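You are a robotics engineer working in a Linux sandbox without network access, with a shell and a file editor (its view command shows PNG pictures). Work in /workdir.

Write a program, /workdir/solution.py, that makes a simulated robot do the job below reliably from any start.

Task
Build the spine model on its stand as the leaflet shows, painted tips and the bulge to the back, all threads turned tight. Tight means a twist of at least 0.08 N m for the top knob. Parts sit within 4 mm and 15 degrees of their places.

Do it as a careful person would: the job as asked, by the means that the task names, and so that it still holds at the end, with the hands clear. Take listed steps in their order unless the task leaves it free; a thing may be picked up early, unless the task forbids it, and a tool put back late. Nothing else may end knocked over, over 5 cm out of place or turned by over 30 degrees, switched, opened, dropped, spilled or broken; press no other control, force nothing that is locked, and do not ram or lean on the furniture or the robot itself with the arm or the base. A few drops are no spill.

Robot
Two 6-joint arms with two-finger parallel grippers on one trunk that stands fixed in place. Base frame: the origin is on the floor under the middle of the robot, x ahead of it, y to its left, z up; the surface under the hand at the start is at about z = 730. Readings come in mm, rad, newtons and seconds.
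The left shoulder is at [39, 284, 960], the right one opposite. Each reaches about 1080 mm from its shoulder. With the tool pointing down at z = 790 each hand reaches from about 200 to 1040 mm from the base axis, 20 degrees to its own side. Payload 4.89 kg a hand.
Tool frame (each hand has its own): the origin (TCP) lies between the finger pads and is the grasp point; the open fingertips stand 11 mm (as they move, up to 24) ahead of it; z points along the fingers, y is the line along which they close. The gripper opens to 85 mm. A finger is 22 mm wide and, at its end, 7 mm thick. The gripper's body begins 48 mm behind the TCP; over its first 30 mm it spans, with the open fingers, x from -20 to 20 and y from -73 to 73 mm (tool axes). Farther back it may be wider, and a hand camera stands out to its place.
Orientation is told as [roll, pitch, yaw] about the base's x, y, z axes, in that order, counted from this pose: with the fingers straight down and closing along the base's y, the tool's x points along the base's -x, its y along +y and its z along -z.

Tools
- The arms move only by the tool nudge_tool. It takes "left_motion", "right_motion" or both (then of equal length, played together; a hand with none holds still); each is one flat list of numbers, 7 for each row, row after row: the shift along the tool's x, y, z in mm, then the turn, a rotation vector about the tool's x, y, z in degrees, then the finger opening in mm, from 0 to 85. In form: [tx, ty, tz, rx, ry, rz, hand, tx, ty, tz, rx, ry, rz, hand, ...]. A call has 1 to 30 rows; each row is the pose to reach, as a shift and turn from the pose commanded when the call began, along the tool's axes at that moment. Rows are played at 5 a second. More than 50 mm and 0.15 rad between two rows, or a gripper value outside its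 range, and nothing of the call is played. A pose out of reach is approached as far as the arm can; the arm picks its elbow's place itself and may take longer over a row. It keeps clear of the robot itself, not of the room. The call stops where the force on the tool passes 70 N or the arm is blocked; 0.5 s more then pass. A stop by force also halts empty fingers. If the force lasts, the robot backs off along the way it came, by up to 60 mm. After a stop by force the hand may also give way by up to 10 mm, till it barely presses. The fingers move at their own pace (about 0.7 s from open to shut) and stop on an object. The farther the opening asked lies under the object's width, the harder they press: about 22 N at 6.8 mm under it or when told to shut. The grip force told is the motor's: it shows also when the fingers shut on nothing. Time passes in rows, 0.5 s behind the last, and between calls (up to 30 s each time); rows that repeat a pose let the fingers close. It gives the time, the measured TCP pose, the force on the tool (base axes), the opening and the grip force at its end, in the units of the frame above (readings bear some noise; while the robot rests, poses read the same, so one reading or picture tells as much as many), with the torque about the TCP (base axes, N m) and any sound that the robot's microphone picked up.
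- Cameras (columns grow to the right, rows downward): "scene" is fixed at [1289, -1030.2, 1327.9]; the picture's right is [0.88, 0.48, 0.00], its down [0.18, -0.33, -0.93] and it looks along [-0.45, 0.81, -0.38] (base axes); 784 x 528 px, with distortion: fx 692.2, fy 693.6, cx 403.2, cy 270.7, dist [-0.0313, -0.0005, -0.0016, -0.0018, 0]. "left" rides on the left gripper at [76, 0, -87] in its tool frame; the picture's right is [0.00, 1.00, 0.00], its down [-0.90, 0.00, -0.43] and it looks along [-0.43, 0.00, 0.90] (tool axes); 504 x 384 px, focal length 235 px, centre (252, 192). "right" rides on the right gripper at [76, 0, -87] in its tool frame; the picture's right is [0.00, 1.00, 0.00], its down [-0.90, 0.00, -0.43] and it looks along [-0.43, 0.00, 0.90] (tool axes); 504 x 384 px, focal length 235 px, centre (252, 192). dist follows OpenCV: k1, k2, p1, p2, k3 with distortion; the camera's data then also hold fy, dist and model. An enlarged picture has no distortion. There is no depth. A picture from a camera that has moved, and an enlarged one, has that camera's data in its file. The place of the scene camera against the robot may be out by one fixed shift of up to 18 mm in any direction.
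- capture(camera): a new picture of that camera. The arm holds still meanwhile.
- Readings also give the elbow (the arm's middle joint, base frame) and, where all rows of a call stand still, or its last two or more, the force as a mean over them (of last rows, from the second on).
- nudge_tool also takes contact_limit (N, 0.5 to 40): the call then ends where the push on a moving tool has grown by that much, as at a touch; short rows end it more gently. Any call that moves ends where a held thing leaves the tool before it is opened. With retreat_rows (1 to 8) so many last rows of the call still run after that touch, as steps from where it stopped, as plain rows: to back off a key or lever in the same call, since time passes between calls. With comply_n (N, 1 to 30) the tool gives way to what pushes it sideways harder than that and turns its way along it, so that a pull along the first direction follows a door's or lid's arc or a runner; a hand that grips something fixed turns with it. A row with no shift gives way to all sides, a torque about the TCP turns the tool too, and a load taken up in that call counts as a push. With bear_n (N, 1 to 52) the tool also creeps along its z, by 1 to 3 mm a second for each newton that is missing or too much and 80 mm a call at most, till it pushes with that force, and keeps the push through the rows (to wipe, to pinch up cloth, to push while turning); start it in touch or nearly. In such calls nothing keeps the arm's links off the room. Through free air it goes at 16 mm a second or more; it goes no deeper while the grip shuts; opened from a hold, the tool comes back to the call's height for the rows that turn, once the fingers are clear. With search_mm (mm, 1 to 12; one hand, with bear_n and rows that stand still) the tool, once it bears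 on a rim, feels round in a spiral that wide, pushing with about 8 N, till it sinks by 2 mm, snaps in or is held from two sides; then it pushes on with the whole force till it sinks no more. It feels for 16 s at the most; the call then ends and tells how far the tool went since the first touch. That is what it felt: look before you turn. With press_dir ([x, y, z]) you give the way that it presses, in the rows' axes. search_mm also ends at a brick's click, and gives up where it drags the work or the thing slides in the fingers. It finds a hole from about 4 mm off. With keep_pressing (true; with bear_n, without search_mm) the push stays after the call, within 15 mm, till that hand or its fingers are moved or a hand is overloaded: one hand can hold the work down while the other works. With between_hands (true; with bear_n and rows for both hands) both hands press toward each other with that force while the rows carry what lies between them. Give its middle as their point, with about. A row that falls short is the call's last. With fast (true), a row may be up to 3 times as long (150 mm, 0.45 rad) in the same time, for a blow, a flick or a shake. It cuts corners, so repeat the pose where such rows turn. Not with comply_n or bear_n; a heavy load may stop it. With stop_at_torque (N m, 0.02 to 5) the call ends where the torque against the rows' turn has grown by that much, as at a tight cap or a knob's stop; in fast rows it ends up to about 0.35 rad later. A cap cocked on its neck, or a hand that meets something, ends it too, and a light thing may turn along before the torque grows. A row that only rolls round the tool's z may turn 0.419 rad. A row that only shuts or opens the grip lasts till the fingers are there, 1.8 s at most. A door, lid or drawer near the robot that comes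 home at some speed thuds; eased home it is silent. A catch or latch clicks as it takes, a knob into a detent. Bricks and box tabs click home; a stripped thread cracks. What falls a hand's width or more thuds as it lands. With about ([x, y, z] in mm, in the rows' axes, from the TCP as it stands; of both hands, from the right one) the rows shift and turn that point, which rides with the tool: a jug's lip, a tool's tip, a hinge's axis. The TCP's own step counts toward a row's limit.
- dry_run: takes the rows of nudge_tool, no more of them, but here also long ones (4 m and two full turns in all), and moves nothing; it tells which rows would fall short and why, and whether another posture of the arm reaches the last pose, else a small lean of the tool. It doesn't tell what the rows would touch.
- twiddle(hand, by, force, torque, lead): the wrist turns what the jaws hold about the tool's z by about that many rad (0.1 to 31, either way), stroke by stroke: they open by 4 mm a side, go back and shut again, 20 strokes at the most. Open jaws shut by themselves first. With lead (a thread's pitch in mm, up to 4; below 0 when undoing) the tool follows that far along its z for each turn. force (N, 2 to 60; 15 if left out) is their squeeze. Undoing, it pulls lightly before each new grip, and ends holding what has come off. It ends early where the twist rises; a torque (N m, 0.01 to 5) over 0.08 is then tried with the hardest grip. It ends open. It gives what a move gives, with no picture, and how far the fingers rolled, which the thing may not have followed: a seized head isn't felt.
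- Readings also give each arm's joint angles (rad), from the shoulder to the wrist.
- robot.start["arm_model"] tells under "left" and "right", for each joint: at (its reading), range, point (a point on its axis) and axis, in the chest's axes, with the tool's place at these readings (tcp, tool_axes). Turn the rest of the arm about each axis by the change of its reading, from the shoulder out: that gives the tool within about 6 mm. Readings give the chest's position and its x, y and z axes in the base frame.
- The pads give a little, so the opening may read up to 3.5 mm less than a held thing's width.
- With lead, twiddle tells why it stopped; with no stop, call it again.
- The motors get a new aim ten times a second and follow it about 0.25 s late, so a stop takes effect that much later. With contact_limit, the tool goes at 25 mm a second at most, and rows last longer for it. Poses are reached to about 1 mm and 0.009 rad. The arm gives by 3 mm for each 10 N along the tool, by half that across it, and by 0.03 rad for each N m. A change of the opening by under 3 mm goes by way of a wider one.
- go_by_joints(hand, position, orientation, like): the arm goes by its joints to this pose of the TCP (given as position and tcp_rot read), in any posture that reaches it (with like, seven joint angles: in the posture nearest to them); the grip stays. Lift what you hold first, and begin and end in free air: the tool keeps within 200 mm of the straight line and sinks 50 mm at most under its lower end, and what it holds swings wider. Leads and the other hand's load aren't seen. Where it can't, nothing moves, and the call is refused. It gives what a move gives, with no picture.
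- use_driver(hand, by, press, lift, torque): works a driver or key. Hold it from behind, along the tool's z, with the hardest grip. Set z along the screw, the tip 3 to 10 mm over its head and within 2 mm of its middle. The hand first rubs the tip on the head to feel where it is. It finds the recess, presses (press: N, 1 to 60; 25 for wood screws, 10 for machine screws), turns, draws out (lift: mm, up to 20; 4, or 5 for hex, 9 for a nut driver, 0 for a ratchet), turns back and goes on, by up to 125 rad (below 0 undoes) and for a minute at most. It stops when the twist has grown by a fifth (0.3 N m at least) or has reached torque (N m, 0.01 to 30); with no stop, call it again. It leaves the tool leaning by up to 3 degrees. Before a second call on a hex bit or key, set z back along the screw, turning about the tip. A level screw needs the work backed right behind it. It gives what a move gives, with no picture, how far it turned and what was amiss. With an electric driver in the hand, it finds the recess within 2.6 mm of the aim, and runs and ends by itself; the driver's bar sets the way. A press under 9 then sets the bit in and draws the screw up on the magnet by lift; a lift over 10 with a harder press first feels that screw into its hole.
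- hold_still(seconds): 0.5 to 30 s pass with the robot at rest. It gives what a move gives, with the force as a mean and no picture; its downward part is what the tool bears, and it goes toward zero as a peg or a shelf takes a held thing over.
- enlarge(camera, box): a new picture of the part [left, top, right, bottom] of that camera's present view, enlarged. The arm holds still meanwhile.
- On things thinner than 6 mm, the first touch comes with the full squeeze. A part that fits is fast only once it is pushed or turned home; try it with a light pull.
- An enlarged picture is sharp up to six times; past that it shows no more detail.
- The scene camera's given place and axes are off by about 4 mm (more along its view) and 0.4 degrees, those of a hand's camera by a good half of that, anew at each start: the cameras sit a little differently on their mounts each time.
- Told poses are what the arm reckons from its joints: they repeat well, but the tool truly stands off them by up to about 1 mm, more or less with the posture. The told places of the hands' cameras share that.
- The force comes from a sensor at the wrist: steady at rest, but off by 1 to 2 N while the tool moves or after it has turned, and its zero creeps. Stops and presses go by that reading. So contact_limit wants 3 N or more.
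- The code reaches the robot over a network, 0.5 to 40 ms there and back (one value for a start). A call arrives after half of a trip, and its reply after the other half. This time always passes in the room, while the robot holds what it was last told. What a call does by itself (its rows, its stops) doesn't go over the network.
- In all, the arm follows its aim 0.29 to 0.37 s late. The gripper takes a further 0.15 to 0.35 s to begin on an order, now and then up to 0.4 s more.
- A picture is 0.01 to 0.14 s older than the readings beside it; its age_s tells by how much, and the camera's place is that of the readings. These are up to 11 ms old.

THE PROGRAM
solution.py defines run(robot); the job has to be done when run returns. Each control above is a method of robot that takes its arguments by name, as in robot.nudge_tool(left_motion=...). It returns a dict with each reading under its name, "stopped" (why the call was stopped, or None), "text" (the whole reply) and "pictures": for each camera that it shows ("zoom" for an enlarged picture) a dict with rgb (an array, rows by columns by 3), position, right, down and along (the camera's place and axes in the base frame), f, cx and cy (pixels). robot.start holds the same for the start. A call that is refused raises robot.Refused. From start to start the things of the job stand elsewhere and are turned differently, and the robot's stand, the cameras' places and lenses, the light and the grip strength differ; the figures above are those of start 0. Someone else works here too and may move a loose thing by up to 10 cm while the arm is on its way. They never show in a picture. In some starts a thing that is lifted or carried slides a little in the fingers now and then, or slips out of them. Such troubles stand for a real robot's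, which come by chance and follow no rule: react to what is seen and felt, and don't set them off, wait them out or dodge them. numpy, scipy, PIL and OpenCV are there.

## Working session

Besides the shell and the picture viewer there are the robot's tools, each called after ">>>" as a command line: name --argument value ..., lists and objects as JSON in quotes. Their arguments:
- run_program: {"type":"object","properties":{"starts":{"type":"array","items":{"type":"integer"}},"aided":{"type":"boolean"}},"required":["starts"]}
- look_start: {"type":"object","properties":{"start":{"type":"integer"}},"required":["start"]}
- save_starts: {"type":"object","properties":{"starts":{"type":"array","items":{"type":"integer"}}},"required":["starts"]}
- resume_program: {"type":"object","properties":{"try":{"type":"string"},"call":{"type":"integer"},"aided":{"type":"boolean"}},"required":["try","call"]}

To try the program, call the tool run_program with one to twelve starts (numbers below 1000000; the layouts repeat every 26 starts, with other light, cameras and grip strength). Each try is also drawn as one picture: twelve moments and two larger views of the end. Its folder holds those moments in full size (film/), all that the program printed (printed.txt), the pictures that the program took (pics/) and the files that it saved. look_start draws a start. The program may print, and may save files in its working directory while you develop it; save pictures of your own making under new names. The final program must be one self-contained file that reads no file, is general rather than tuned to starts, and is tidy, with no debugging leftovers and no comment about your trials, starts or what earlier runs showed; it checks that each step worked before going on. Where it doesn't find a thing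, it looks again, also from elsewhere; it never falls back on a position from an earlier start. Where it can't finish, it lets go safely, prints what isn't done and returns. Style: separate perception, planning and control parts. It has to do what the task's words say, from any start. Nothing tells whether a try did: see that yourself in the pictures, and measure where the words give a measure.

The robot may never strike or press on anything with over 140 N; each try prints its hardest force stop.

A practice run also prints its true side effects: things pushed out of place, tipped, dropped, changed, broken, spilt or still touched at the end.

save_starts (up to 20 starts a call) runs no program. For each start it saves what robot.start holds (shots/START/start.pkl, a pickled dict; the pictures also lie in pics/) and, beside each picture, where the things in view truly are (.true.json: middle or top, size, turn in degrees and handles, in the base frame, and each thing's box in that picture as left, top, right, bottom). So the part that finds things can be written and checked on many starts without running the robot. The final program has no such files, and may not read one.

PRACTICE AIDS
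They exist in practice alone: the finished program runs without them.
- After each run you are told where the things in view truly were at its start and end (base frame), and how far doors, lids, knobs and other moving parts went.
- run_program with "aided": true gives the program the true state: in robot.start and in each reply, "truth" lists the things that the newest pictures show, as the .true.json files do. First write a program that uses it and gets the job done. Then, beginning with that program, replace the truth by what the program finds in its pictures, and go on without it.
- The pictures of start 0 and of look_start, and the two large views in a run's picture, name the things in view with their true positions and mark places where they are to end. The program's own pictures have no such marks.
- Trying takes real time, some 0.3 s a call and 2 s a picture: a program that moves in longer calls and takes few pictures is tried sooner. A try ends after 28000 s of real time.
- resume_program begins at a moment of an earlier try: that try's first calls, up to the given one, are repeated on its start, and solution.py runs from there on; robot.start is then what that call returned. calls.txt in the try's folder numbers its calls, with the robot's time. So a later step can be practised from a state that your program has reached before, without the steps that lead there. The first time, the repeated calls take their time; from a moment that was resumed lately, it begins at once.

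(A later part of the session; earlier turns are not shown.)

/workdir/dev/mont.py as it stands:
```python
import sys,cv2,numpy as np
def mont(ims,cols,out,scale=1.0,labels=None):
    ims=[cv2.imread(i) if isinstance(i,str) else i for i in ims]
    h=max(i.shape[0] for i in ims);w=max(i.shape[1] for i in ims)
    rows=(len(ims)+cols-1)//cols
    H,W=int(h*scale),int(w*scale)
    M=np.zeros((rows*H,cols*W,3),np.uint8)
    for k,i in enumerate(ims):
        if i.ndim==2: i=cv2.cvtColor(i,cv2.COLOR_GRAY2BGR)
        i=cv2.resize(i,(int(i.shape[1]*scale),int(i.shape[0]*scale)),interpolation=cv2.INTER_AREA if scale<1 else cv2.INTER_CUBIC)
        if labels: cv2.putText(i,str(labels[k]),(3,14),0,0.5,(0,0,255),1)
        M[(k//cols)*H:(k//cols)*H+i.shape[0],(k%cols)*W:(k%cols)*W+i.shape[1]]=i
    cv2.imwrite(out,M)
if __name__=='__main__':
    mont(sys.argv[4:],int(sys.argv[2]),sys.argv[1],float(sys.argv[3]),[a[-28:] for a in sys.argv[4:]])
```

View /workdir/view/a.png

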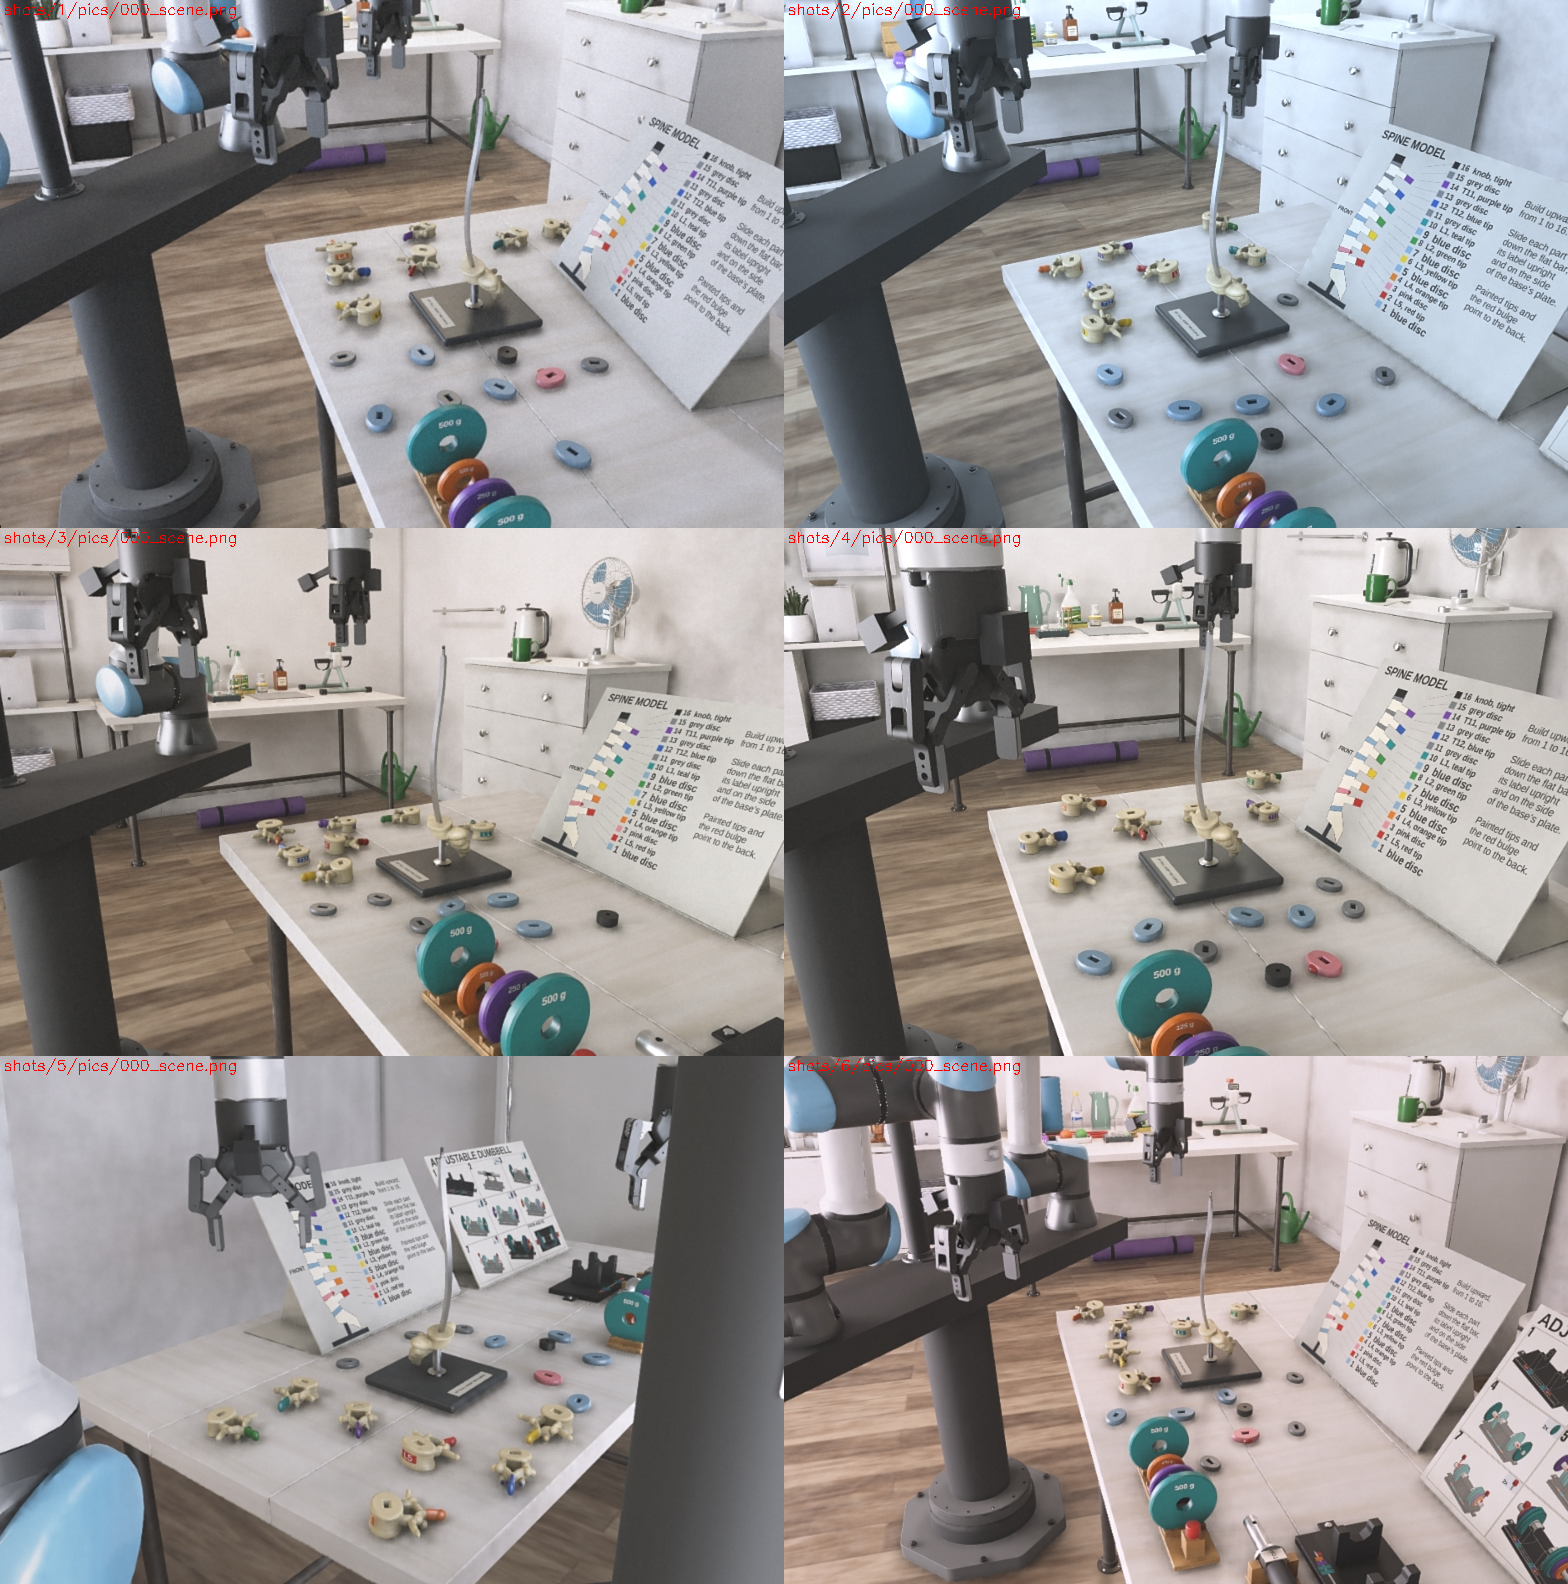

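View /workdir/view/b.png

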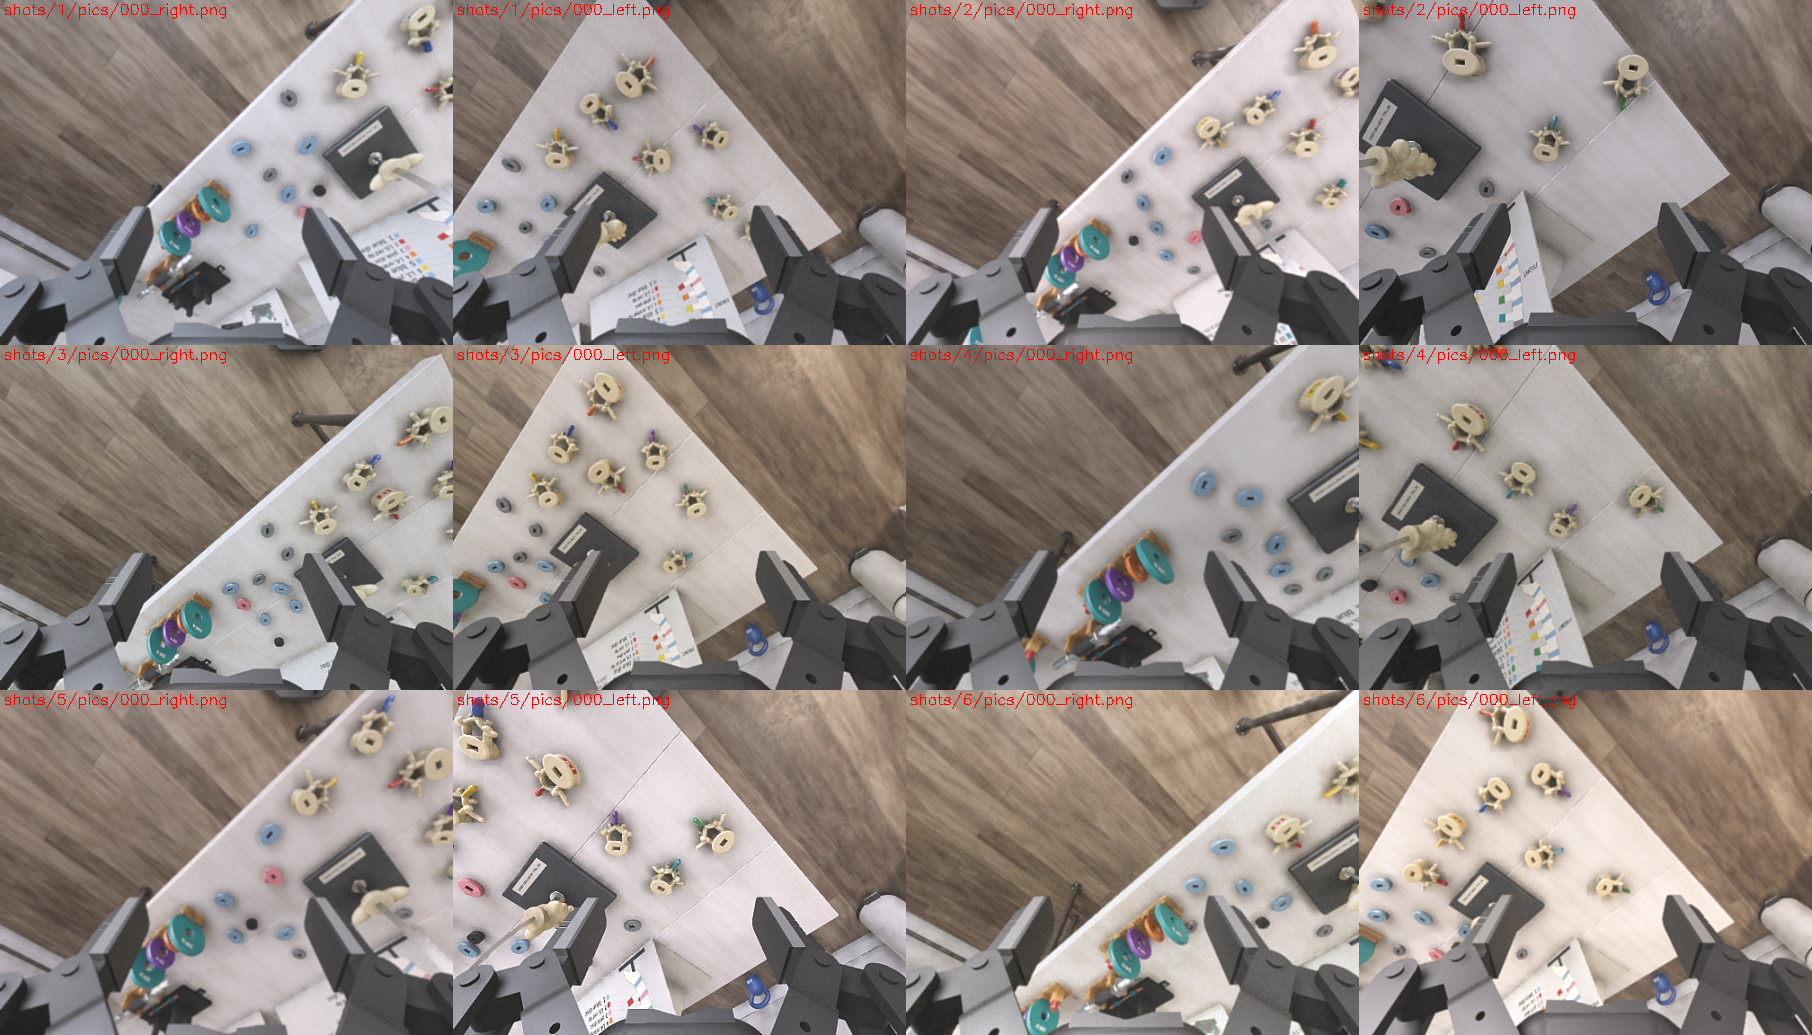

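```bash
cd /workdir && python3 dev/mont.py view/a.png 4 0.6 shots/{7,8,9,10,11,12,13,14,15,16,17,18,19,20,21,22,23,24,25,26}/pics/000_scene.png
python3 dev/mont.py view/b.png 4 0.9 shots/{14,16,19,20,22,24}/pics/000_{right,left}.png
python3 - <<'E'
import json,pickle
for s in range(28):
    S=pickle.load(open(f'shots/{s}/start.pkl','rb'))
    p=S['pictures']['scene']
    print(s,p['position'],p['f'],p['rgb'].shape,S['left_position'],S['right_position'],S['chest position'],S['pictures']['left']['f'],S['pictures']['right']['f'],S['pictures']['right']['rgb'].shape, json.load(open(f'shots/{s}/pics/000_scene.true.json'))['things'][0]['foot_top_z'], list(S['pictures']['right'].keys())[7:])
E
```

```text
0 [ 1289.  -1030.2  1327.9] 692.2 (528, 784, 3) [577.4, 202.5, 1086.9] [632.1, -203.5, 1015.0] [-0.1, 0.1, 960.0] 234.6 234.6 (384, 504, 3) [730.0, 740.0] ['age_s', 'rgb']
1 [1042.  -833.8 1286.6] 690.3 (528, 784, 3) [530.5, 180.3, 1053.9] [661.3, -288.7, 1081.3] [-0.0, 0.0, 959.8] 234.6 234.6 (384, 504, 3) [730.0, 740.0] ['age_s', 'rgb']
2 [ 978.  -828.9 1283.4] 663.4 (528, 784, 3) [710.7, 311.6, 1000.2] [556.2, -227.2, 1081.0] [0.0, 0.1, 959.9] 234.6 234.6 (384, 504, 3) [730.0, 740.0] ['age_s', 'rgb']
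3 [1027.8 -953.7 1112.6] 641.0 (528, 784, 3) [604.5, 161.6, 1076.0] [554.2, -313.4, 1052.9] [0.1, -0.0, 959.9] 234.6 234.6 (384, 504, 3) [730.0, 740.0] ['age_s', 'rgb']
4 [1064.6 -782.4 1181.1] 692.2 (528, 784, 3) [653.7, 301.0, 1012.3] [693.9, -356.9, 999.2] [-0.0, 0.1, 960.0] 234.6 234.6 (384, 504, 3) [730.0, 740.0] ['age_s', 'rgb']
5 [-248.9  115.7 1179.8] 692.2 (528, 784, 3) [530.2, 181.8, 992.9] [533.1, -306.4, 1025.7] [-0.1, 0.2, 960.2] 234.6 234.6 (384, 504, 3) [730.0, 740.0] ['age_s', 'rgb']
6 [ 1297.3 -1103.2  1369.7] 692.2 (528, 784, 3) [537.8, 158.0, 1040.5] [627.3, -465.6, 1025.2] [-0.0, 0.1, 959.9] 234.6 234.6 (384, 504, 3) [730.0, 740.0] ['age_s', 'rgb']
7 [ 1311.6 -1219.9  1241.5] 692.2 (528, 784, 3) [539.5, 152.2, 1008.6] [525.8, -302.8, 1042.0] [-0.1, -0.1, 960.0] 234.6 234.6 (384, 504, 3) [730.0, 740.0] ['age_s', 'rgb']
8 [ 900.2 -920.7 1181. ] 672.6 (528, 784, 3) [551.0, 239.8, 1084.1] [676.4, -376.5, 1016.6] [0.2, -0.1, 960.0] 234.6 234.6 (384, 504, 3) [730.0, 740.0] ['age_s', 'rgb']
9 [ 783.3 -955.3 1107.9] 642.8 (528, 784, 3) [531.2, 178.1, 1053.5] [684.8, -297.2, 1053.9] [-0.1, -0.1, 960.1] 234.6 234.6 (384, 504, 3) [730.0, 740.0] ['age_s', 'rgb']
10 [ 817.7 -983.3 1143.2] 640.9 (528, 784, 3) [524.9, 196.7, 1073.4] [577.5, -258.0, 995.3] [-0.0, -0.1, 960.0] 234.6 234.6 (384, 504, 3) [730.0, 740.0] ['age_s', 'rgb']
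11 [-186.   -75.2 1235.1] 648.9 (528, 784, 3) [582.9, 239.0, 1052.0] [720.7, -326.6, 991.1] [0.0, -0.1, 959.9] 234.6 234.6 (384, 504, 3) [730.0, 740.0] ['age_s', 'rgb']
12 [  918.  -1223.1  1402.9] 692.2 (528, 784, 3) [669.0, 273.3, 995.0] [698.7, -371.7, 1023.0] [-0.0, 0.0, 959.9] 234.6 234.6 (384, 504, 3) [730.0, 740.0] ['age_s', 'rgb']
13 [1076.4 -932.4 1095.4] 650.1 (528, 784, 3) [539.2, 154.0, 1073.4] [553.9, -271.4, 1064.4] [0.0, 0.1, 960.0] 234.6 234.6 (384, 504, 3) [730.0, 740.0] ['age_s', 'rgb']
14 [1419.  -322.  1109.4] 668.7 (528, 784, 3) [601.7, 248.8, 1085.6] [712.4, -264.9, 994.6] [0.1, 0.2, 960.1] 234.6 234.6 (384, 504, 3) [730.0, 740.0] ['age_s', 'rgb']
15 [1141.1 -874.8 1113.2] 604.7 (528, 784, 3) [547.0, 122.7, 1027.1] [518.7, -211.1, 1091.2] [0.1, -0.1, 960.0] 234.6 234.6 (384, 504, 3) [730.0, 740.0] ['age_s', 'rgb']
16 [1434.1 -394.6 1256.7] 664.6 (528, 784, 3) [688.1, 400.1, 1075.4] [581.4, -188.0, 1028.0] [-0.0, 0.1, 959.9] 234.6 234.6 (384, 504, 3) [730.0, 740.0] ['age_s', 'rgb']
17 [-112.2  181.  1256.1] 692.2 (528, 784, 3) [681.7, 314.1, 999.2] [558.8, -237.6, 1003.9] [-0.0, 0.0, 960.1] 234.6 234.6 (384, 504, 3) [730.0, 740.0] ['age_s', 'rgb']
18 [-251.4  143.2 1089.3] 692.2 (528, 784, 3) [543.1, 136.8, 1056.1] [618.4, -447.8, 985.3] [0.0, -0.0, 959.9] 234.6 234.6 (384, 504, 3) [730.0, 740.0] ['age_s', 'rgb']
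19 [1467.2 -425.5 1203.7] 667.6 (528, 784, 3) [573.6, 224.3, 1051.1] [594.1, -206.7, 1009.3] [-0.1, 0.2, 959.9] 234.6 234.6 (384, 504, 3) [730.0, 740.0] ['age_s', 'rgb']
20 [1443.9  -82.1 1256.2] 648.9 (528, 784, 3) [540.2, 149.4, 1042.9] [646.5, -271.3, 1011.0] [0.2, -0.0, 959.9] 234.6 234.6 (384, 504, 3) [730.0, 740.0] ['age_s', 'rgb']
21 [ 854.6 -969.2 1074.4] 643.0 (528, 784, 3) [552.9, 91.0, 983.6] [617.0, -383.4, 1059.2] [0.1, -0.1, 959.8] 234.6 234.6 (384, 504, 3) [730.0, 740.0] ['age_s', 'rgb']
22 [1337.  -262.3 1280.1] 636.8 (528, 784, 3) [552.1, 252.9, 1079.1] [550.8, -220.9, 1066.9] [-0.1, -0.1, 960.1] 234.6 234.6 (384, 504, 3) [730.0, 740.0] ['age_s', 'rgb']
23 [-445.8  125.2 1423.3] 692.2 (528, 784, 3) [650.7, 327.3, 1006.8] [623.1, -204.5, 1042.7] [0.2, -0.1, 959.9] 234.6 234.6 (384, 504, 3) [730.0, 740.0] ['age_s', 'rgb']
24 [1308.8 -613.3 1112.6] 612.5 (528, 784, 3) [717.8, 258.5, 983.6] [595.0, -195.3, 1062.0] [0.1, 0.0, 960.0] 234.6 234.6 (384, 504, 3) [730.0, 740.0] ['age_s', 'rgb']
25 [ 906.6 -943.4 1129. ] 629.8 (528, 784, 3) [641.1, 240.4, 999.2] [534.2, -296.7, 1029.6] [-0.1, 0.1, 959.9] 234.6 234.6 (384, 504, 3) [730.0, 740.0] ['age_s', 'rgb']
26 [ 680.8 -883.7 1185.6] 608.1 (528, 784, 3) [651.6, 234.9, 1033.9] [627.8, -266.3, 1031.7] [-0.1, -0.1, 960.3] 234.6 234.6 (384, 504, 3) [730.0, 740.0] ['age_s', 'rgb']
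27 [  25.5  532.9 1214.8] 692.2 (528, 784, 3) [662.0, 191.9, 1003.4] [652.8, -296.6, 993.5] [-0.1, -0.1, 960.1] 234.6 234.6 (384, 504, 3) [730.0, 740.0] ['age_s', 'rgb']
```

View /workdir/view/a.png

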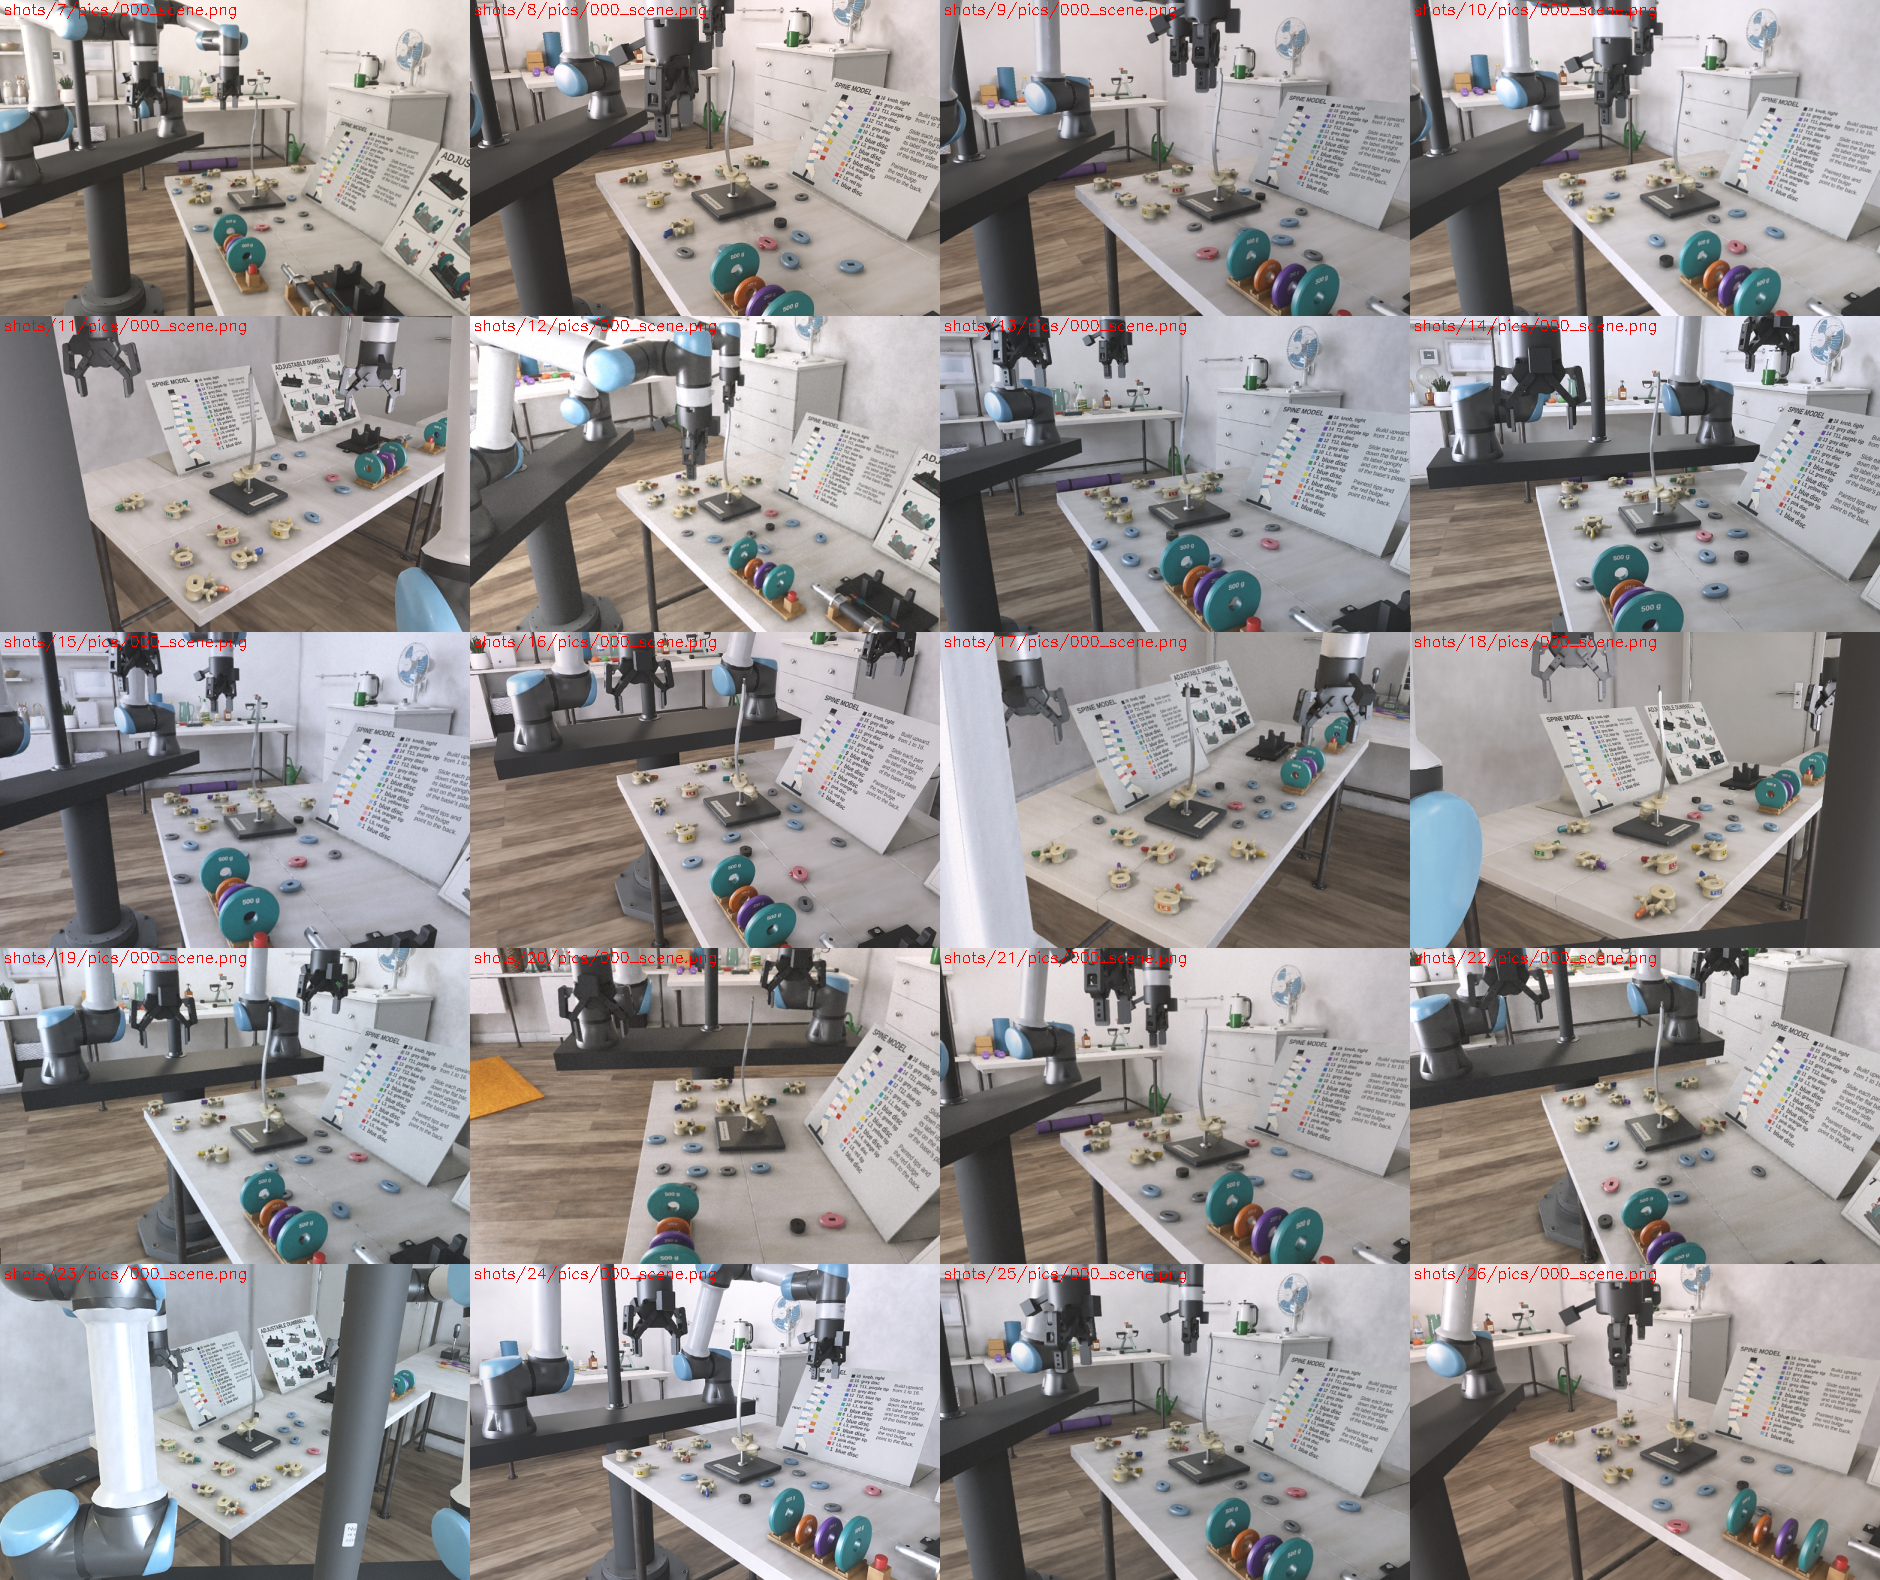

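View /workdir/view/b.png

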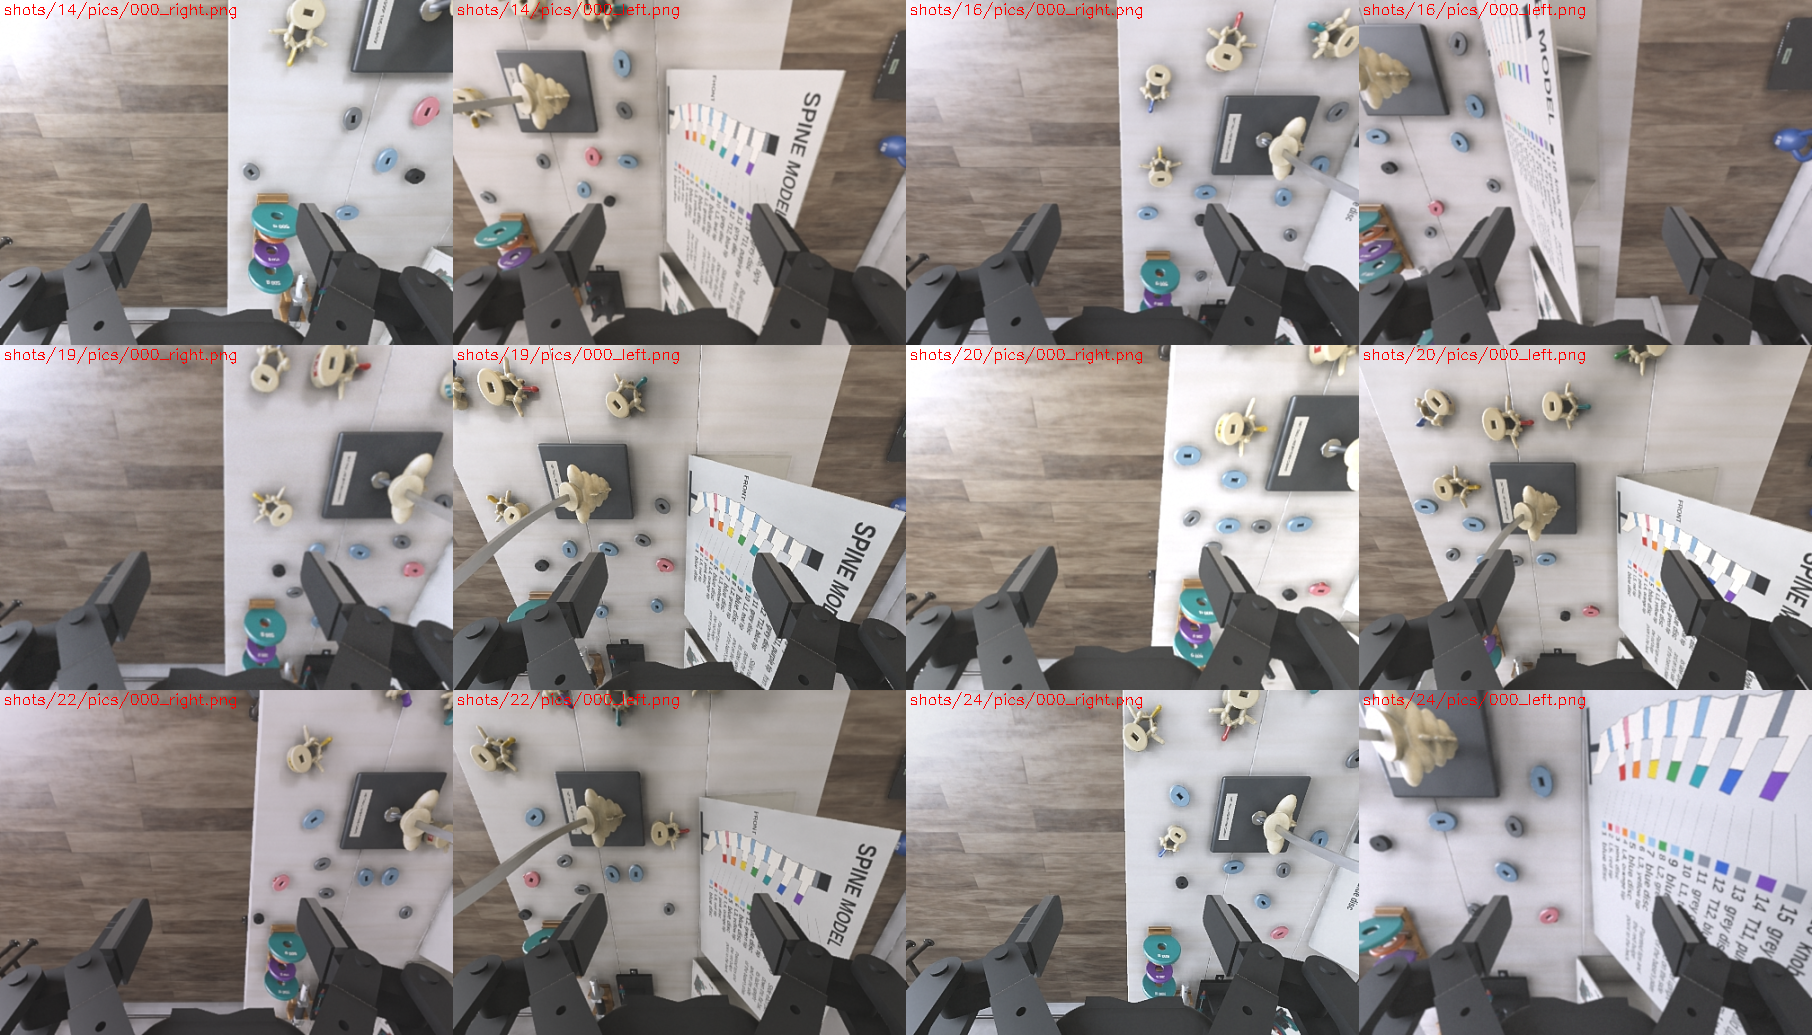

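```bash
cd /workdir && cat > solution.py <<'E'
import numpy as np, pickle, time, os
def run(robot):
    print(os.getcwd(), [m for m in dir(robot) if not m.startswith('_')])
    print(robot.start.get('truth'))
    for box in ([500,120,784,440],[350,90,500,390],[400,95,450,135],[350,265,510,385],[220,250,390,380],[280,380,440,460],[460,400,580,470]):
        t=time.time()
        r=robot.enlarge(camera='scene',box=box)
        print(time.time()-t,r['text'],{k:(v.shape if k=='rgb' else v) for k,v in r['pictures']['zoom'].items()})
    t=time.time()
    r=robot.nudge_tool(right_motion=[0,0,-20,0,0,0,85,0,0,-40,0,0,0,85])
    print(time.time()-t,{k:v for k,v in r.items() if k not in('pictures',)},list(r['pictures']))
    r=robot.dry_run(right_motion=[0,0,-200,0,0,0,85,-400,0,-200,0,0,0,85,-600,0,-200,0,0,170,85])
    print(r)
    r=robot.enlarge(camera='right',box=[280,100,400,200])
    print(r['text'],{k:(v.shape if k=='rgb' else v) for k,v in r['pictures']['zoom'].items()})
    r=robot.enlarge(camera='right',box=[0,0,504,384])
    print(r['text'],{k:(v.shape if k=='rgb' else v) for k,v in r['pictures']['zoom'].items()})
    r=robot.capture(camera='right')
    print(r['text'],{k:(v.shape if k=='rgb' else v) for k,v in r['pictures']['right'].items()})
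E
```

```text
(no output)
```

>>> run_program --starts '[4]' --aided true

```text
start 4: the program ran to its end; ended at 2 s after 12 calls; force stops 0; side effects: none; picture: runs/003_start4/film.png
truly, at the start (base frame, mm): large disc middle [746.0, -149.0, 735.0], turned -88.0 degrees; red marked vertebra middle [596.0, 111.0, 745.0], turned -133.0 degrees; bulging disc middle [952.0, -138.0, 735.0], turned 146.0 degrees; orange marked vertebra middle [472.0, 160.0, 745.0], turned -40.0 degrees; large disc middle [721.0, -233.0, 735.0], turned 165.0 degrees; yellow marked vertebra middle [601.0, -71.0, 744.0], turned -31.0 degrees; large disc middle [843.0, -74.0, 735.0], turned 174.0 degrees; green marked vertebra middle [715.0, 415.0, 744.0], turned -34.0 degrees; large disc middle [905.0, -45.0, 735.0], turned -64.0 degrees; teal marked vertebra middle [678.0, 183.0, 743.0], turned -128.0 degrees; small disc middle [824.0, -163.0, 734.0], turned 107.0 degrees; blue marked vertebra middle [493.0, 8.0, 742.0], turned -34.0 degrees; small disc middle [960.0, -1.0, 734.0], turned 100.0 degrees; purple marked vertebra middle [753.0, 262.0, 741.0], turned 56.0 degrees; small disc middle [917.0, 52.0, 734.0], turned -13.0 degrees; top knob middle [914.0, -181.0, 737.0], turned -4.0 degrees
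truly, at the end (base frame, mm): large disc middle [746.0, -149.0, 735.0], turned -88.0 degrees; red marked vertebra middle [596.0, 111.0, 745.0], turned -133.0 degrees; bulging disc middle [952.0, -138.0, 735.0], turned 146.0 degrees; orange marked vertebra middle [472.0, 160.0, 745.0], turned -40.0 degrees; large disc middle [721.0, -233.0, 735.0], turned 165.0 degrees; yellow marked vertebra middle [601.0, -71.0, 744.0], turned -31.0 degrees; large disc middle [843.0, -74.0, 735.0], turned 174.0 degrees; green marked vertebra middle [715.0, 415.0, 744.0], turned -34.0 degrees; large disc middle [905.0, -45.0, 735.0], turned -64.0 degrees; teal marked vertebra middle [678.0, 183.0, 743.0], turned -128.0 degrees; small disc middle [824.0, -163.0, 734.0], turned 107.0 degrees; blue marked vertebra middle [493.0, 8.0, 742.0], turned -34.0 degrees; small disc middle [960.0, -1.0, 734.0], turned 100.0 degrees; purple marked vertebra middle [753.0, 262.0, 741.0], turned 56.0 degrees; small disc middle [917.0, 52.0, 734.0], turned -13.0 degrees; top knob middle [914.0, -181.0, 737.0], turned -4.0 degrees
': 'yellow marked vertebra', 'centre': [601.0, -71.0, 744.0], 'size': [86.0, 80.0, 29.0], 'yaw': -31.0, 'tilt': 0, 'foot_top_z': [730.0, 759.0]}, {'name': 'large disc', 'centre': [843.0, -74.0, 735.0], 'size': [45.0, 32.0, 10.0], 'yaw': 174.0, 'tilt': 0, 'foot_top_z': [730.0, 740.0]}, {'name': 'green marked vertebra', 'centre': [715.0, 415.0, 744.0], 'size': [76.0, 79.0, 27.0], 'yaw': -34.0, 'tilt': 0, 'foot_top_z': [730.0, 757.0]}, {'name': 'large disc', 'centre': [905.0, -45.0, 735.0], 'size': [45.0, 32.0, 10.0], 'yaw': -64.0, 'tilt': 0, 'foot_top_z': [730.0, 740.0]}, {'name': 'teal marked vertebra', 'centre': [678.0, 183.0, 743.0], 'size': [70.0, 78.0, 25.0], 'yaw': -128.0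, 'tilt': 0, 'foot_top_z': [730.0, 755.0]}, {'name': 'small disc', 'centre': [824.0, -163.0, 734.0], 'size': [37.0, 28.0, 8.0], 'yaw': 107.0, 'tilt': 0, 'foot_top_z': [730.0, 738.0]}, {'name': 'blue marked vertebra', 'centre': [493.0, 8.0, 742.0], 'size': [52.0, 77.0, 24.0], 'yaw': -34.0, 'tilt': 0, 'foot_top_z': [730.0, 754.0]}, {'name': 'small disc', 'centre': [960.0, -1.0, 734.0], 'size': [37.0, 28.0, 8.0], 'yaw': 100.0, 'tilt': 0, 'foot_top_z': [730.0, 738.0]}, {'name': 'purple marked vertebra', 'centre': [753.0, 262.0, 741.0], 'size': [52.0, 76.0, 22.0], 'yaw': 56.0, 'tilt': 0, 'foot_top_z': [730.0, 752.0]}, {'name': 'small disc', 'centre': [917.0, 52.0, 734.0], 'size': [37.0, 28.0, 8.0], 'yaw': -13.0, 'tilt': 0, 'foot_top_z': [730.0, 738.0]}, {'name': 'top knob', 'centre': [914.0, -181.0, 737.0], 'size': [28.0, 28.0, 15.0], 'yaw': -4.0, 'tilt': 0, 'foot_top_z': [730.0, 745.0]}], 'pictures': {}}
3.84 times; it has an f, cx and cy of its own {'position': array([ 617.9, -355.9, 1126.6]), 'right': array([ 1.9e-03,  1.0e+00, -1.0e-04]), 'down': array([ 0.9022, -0.0017,  0.4314]), 'along': array([ 4.314e-01, -9.000e-04, -9.022e-01]), 'f': 900.9, 'cx': -85.9, 'cy': 353.3, 'age_s': 0.023, 'rgb': (384, 504, 3)}
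1.00 times; it has an f, cx and cy of its own {'position': array([ 617.9, -355.9, 1126.7]), 'right': array([ 1.9e-03,  1.0e+00, -1.0e-04]), 'down': array([ 0.9022, -0.0017,  0.4313]), 'along': array([ 4.313e-01, -9.000e-04, -9.022e-01]), 'f': 234.6, 'cx': 252.0, 'cy': 192.0, 'age_s': 0.029, 'rgb': (384, 504, 3)}
taken {'position': array([ 617.9, -355.9, 1126.7]), 'right': array([ 1.9e-03,  1.0e+00, -1.0e-04]), 'down': array([ 0.9022, -0.0017,  0.4313]), 'along': array([ 4.313e-01, -9.000e-04, -9.022e-01]), 'f': 234.6, 'cx': 252.0, 'cy': 192.0, 'age_s': 0.036, 'rgb': (384, 504, 3)}
```

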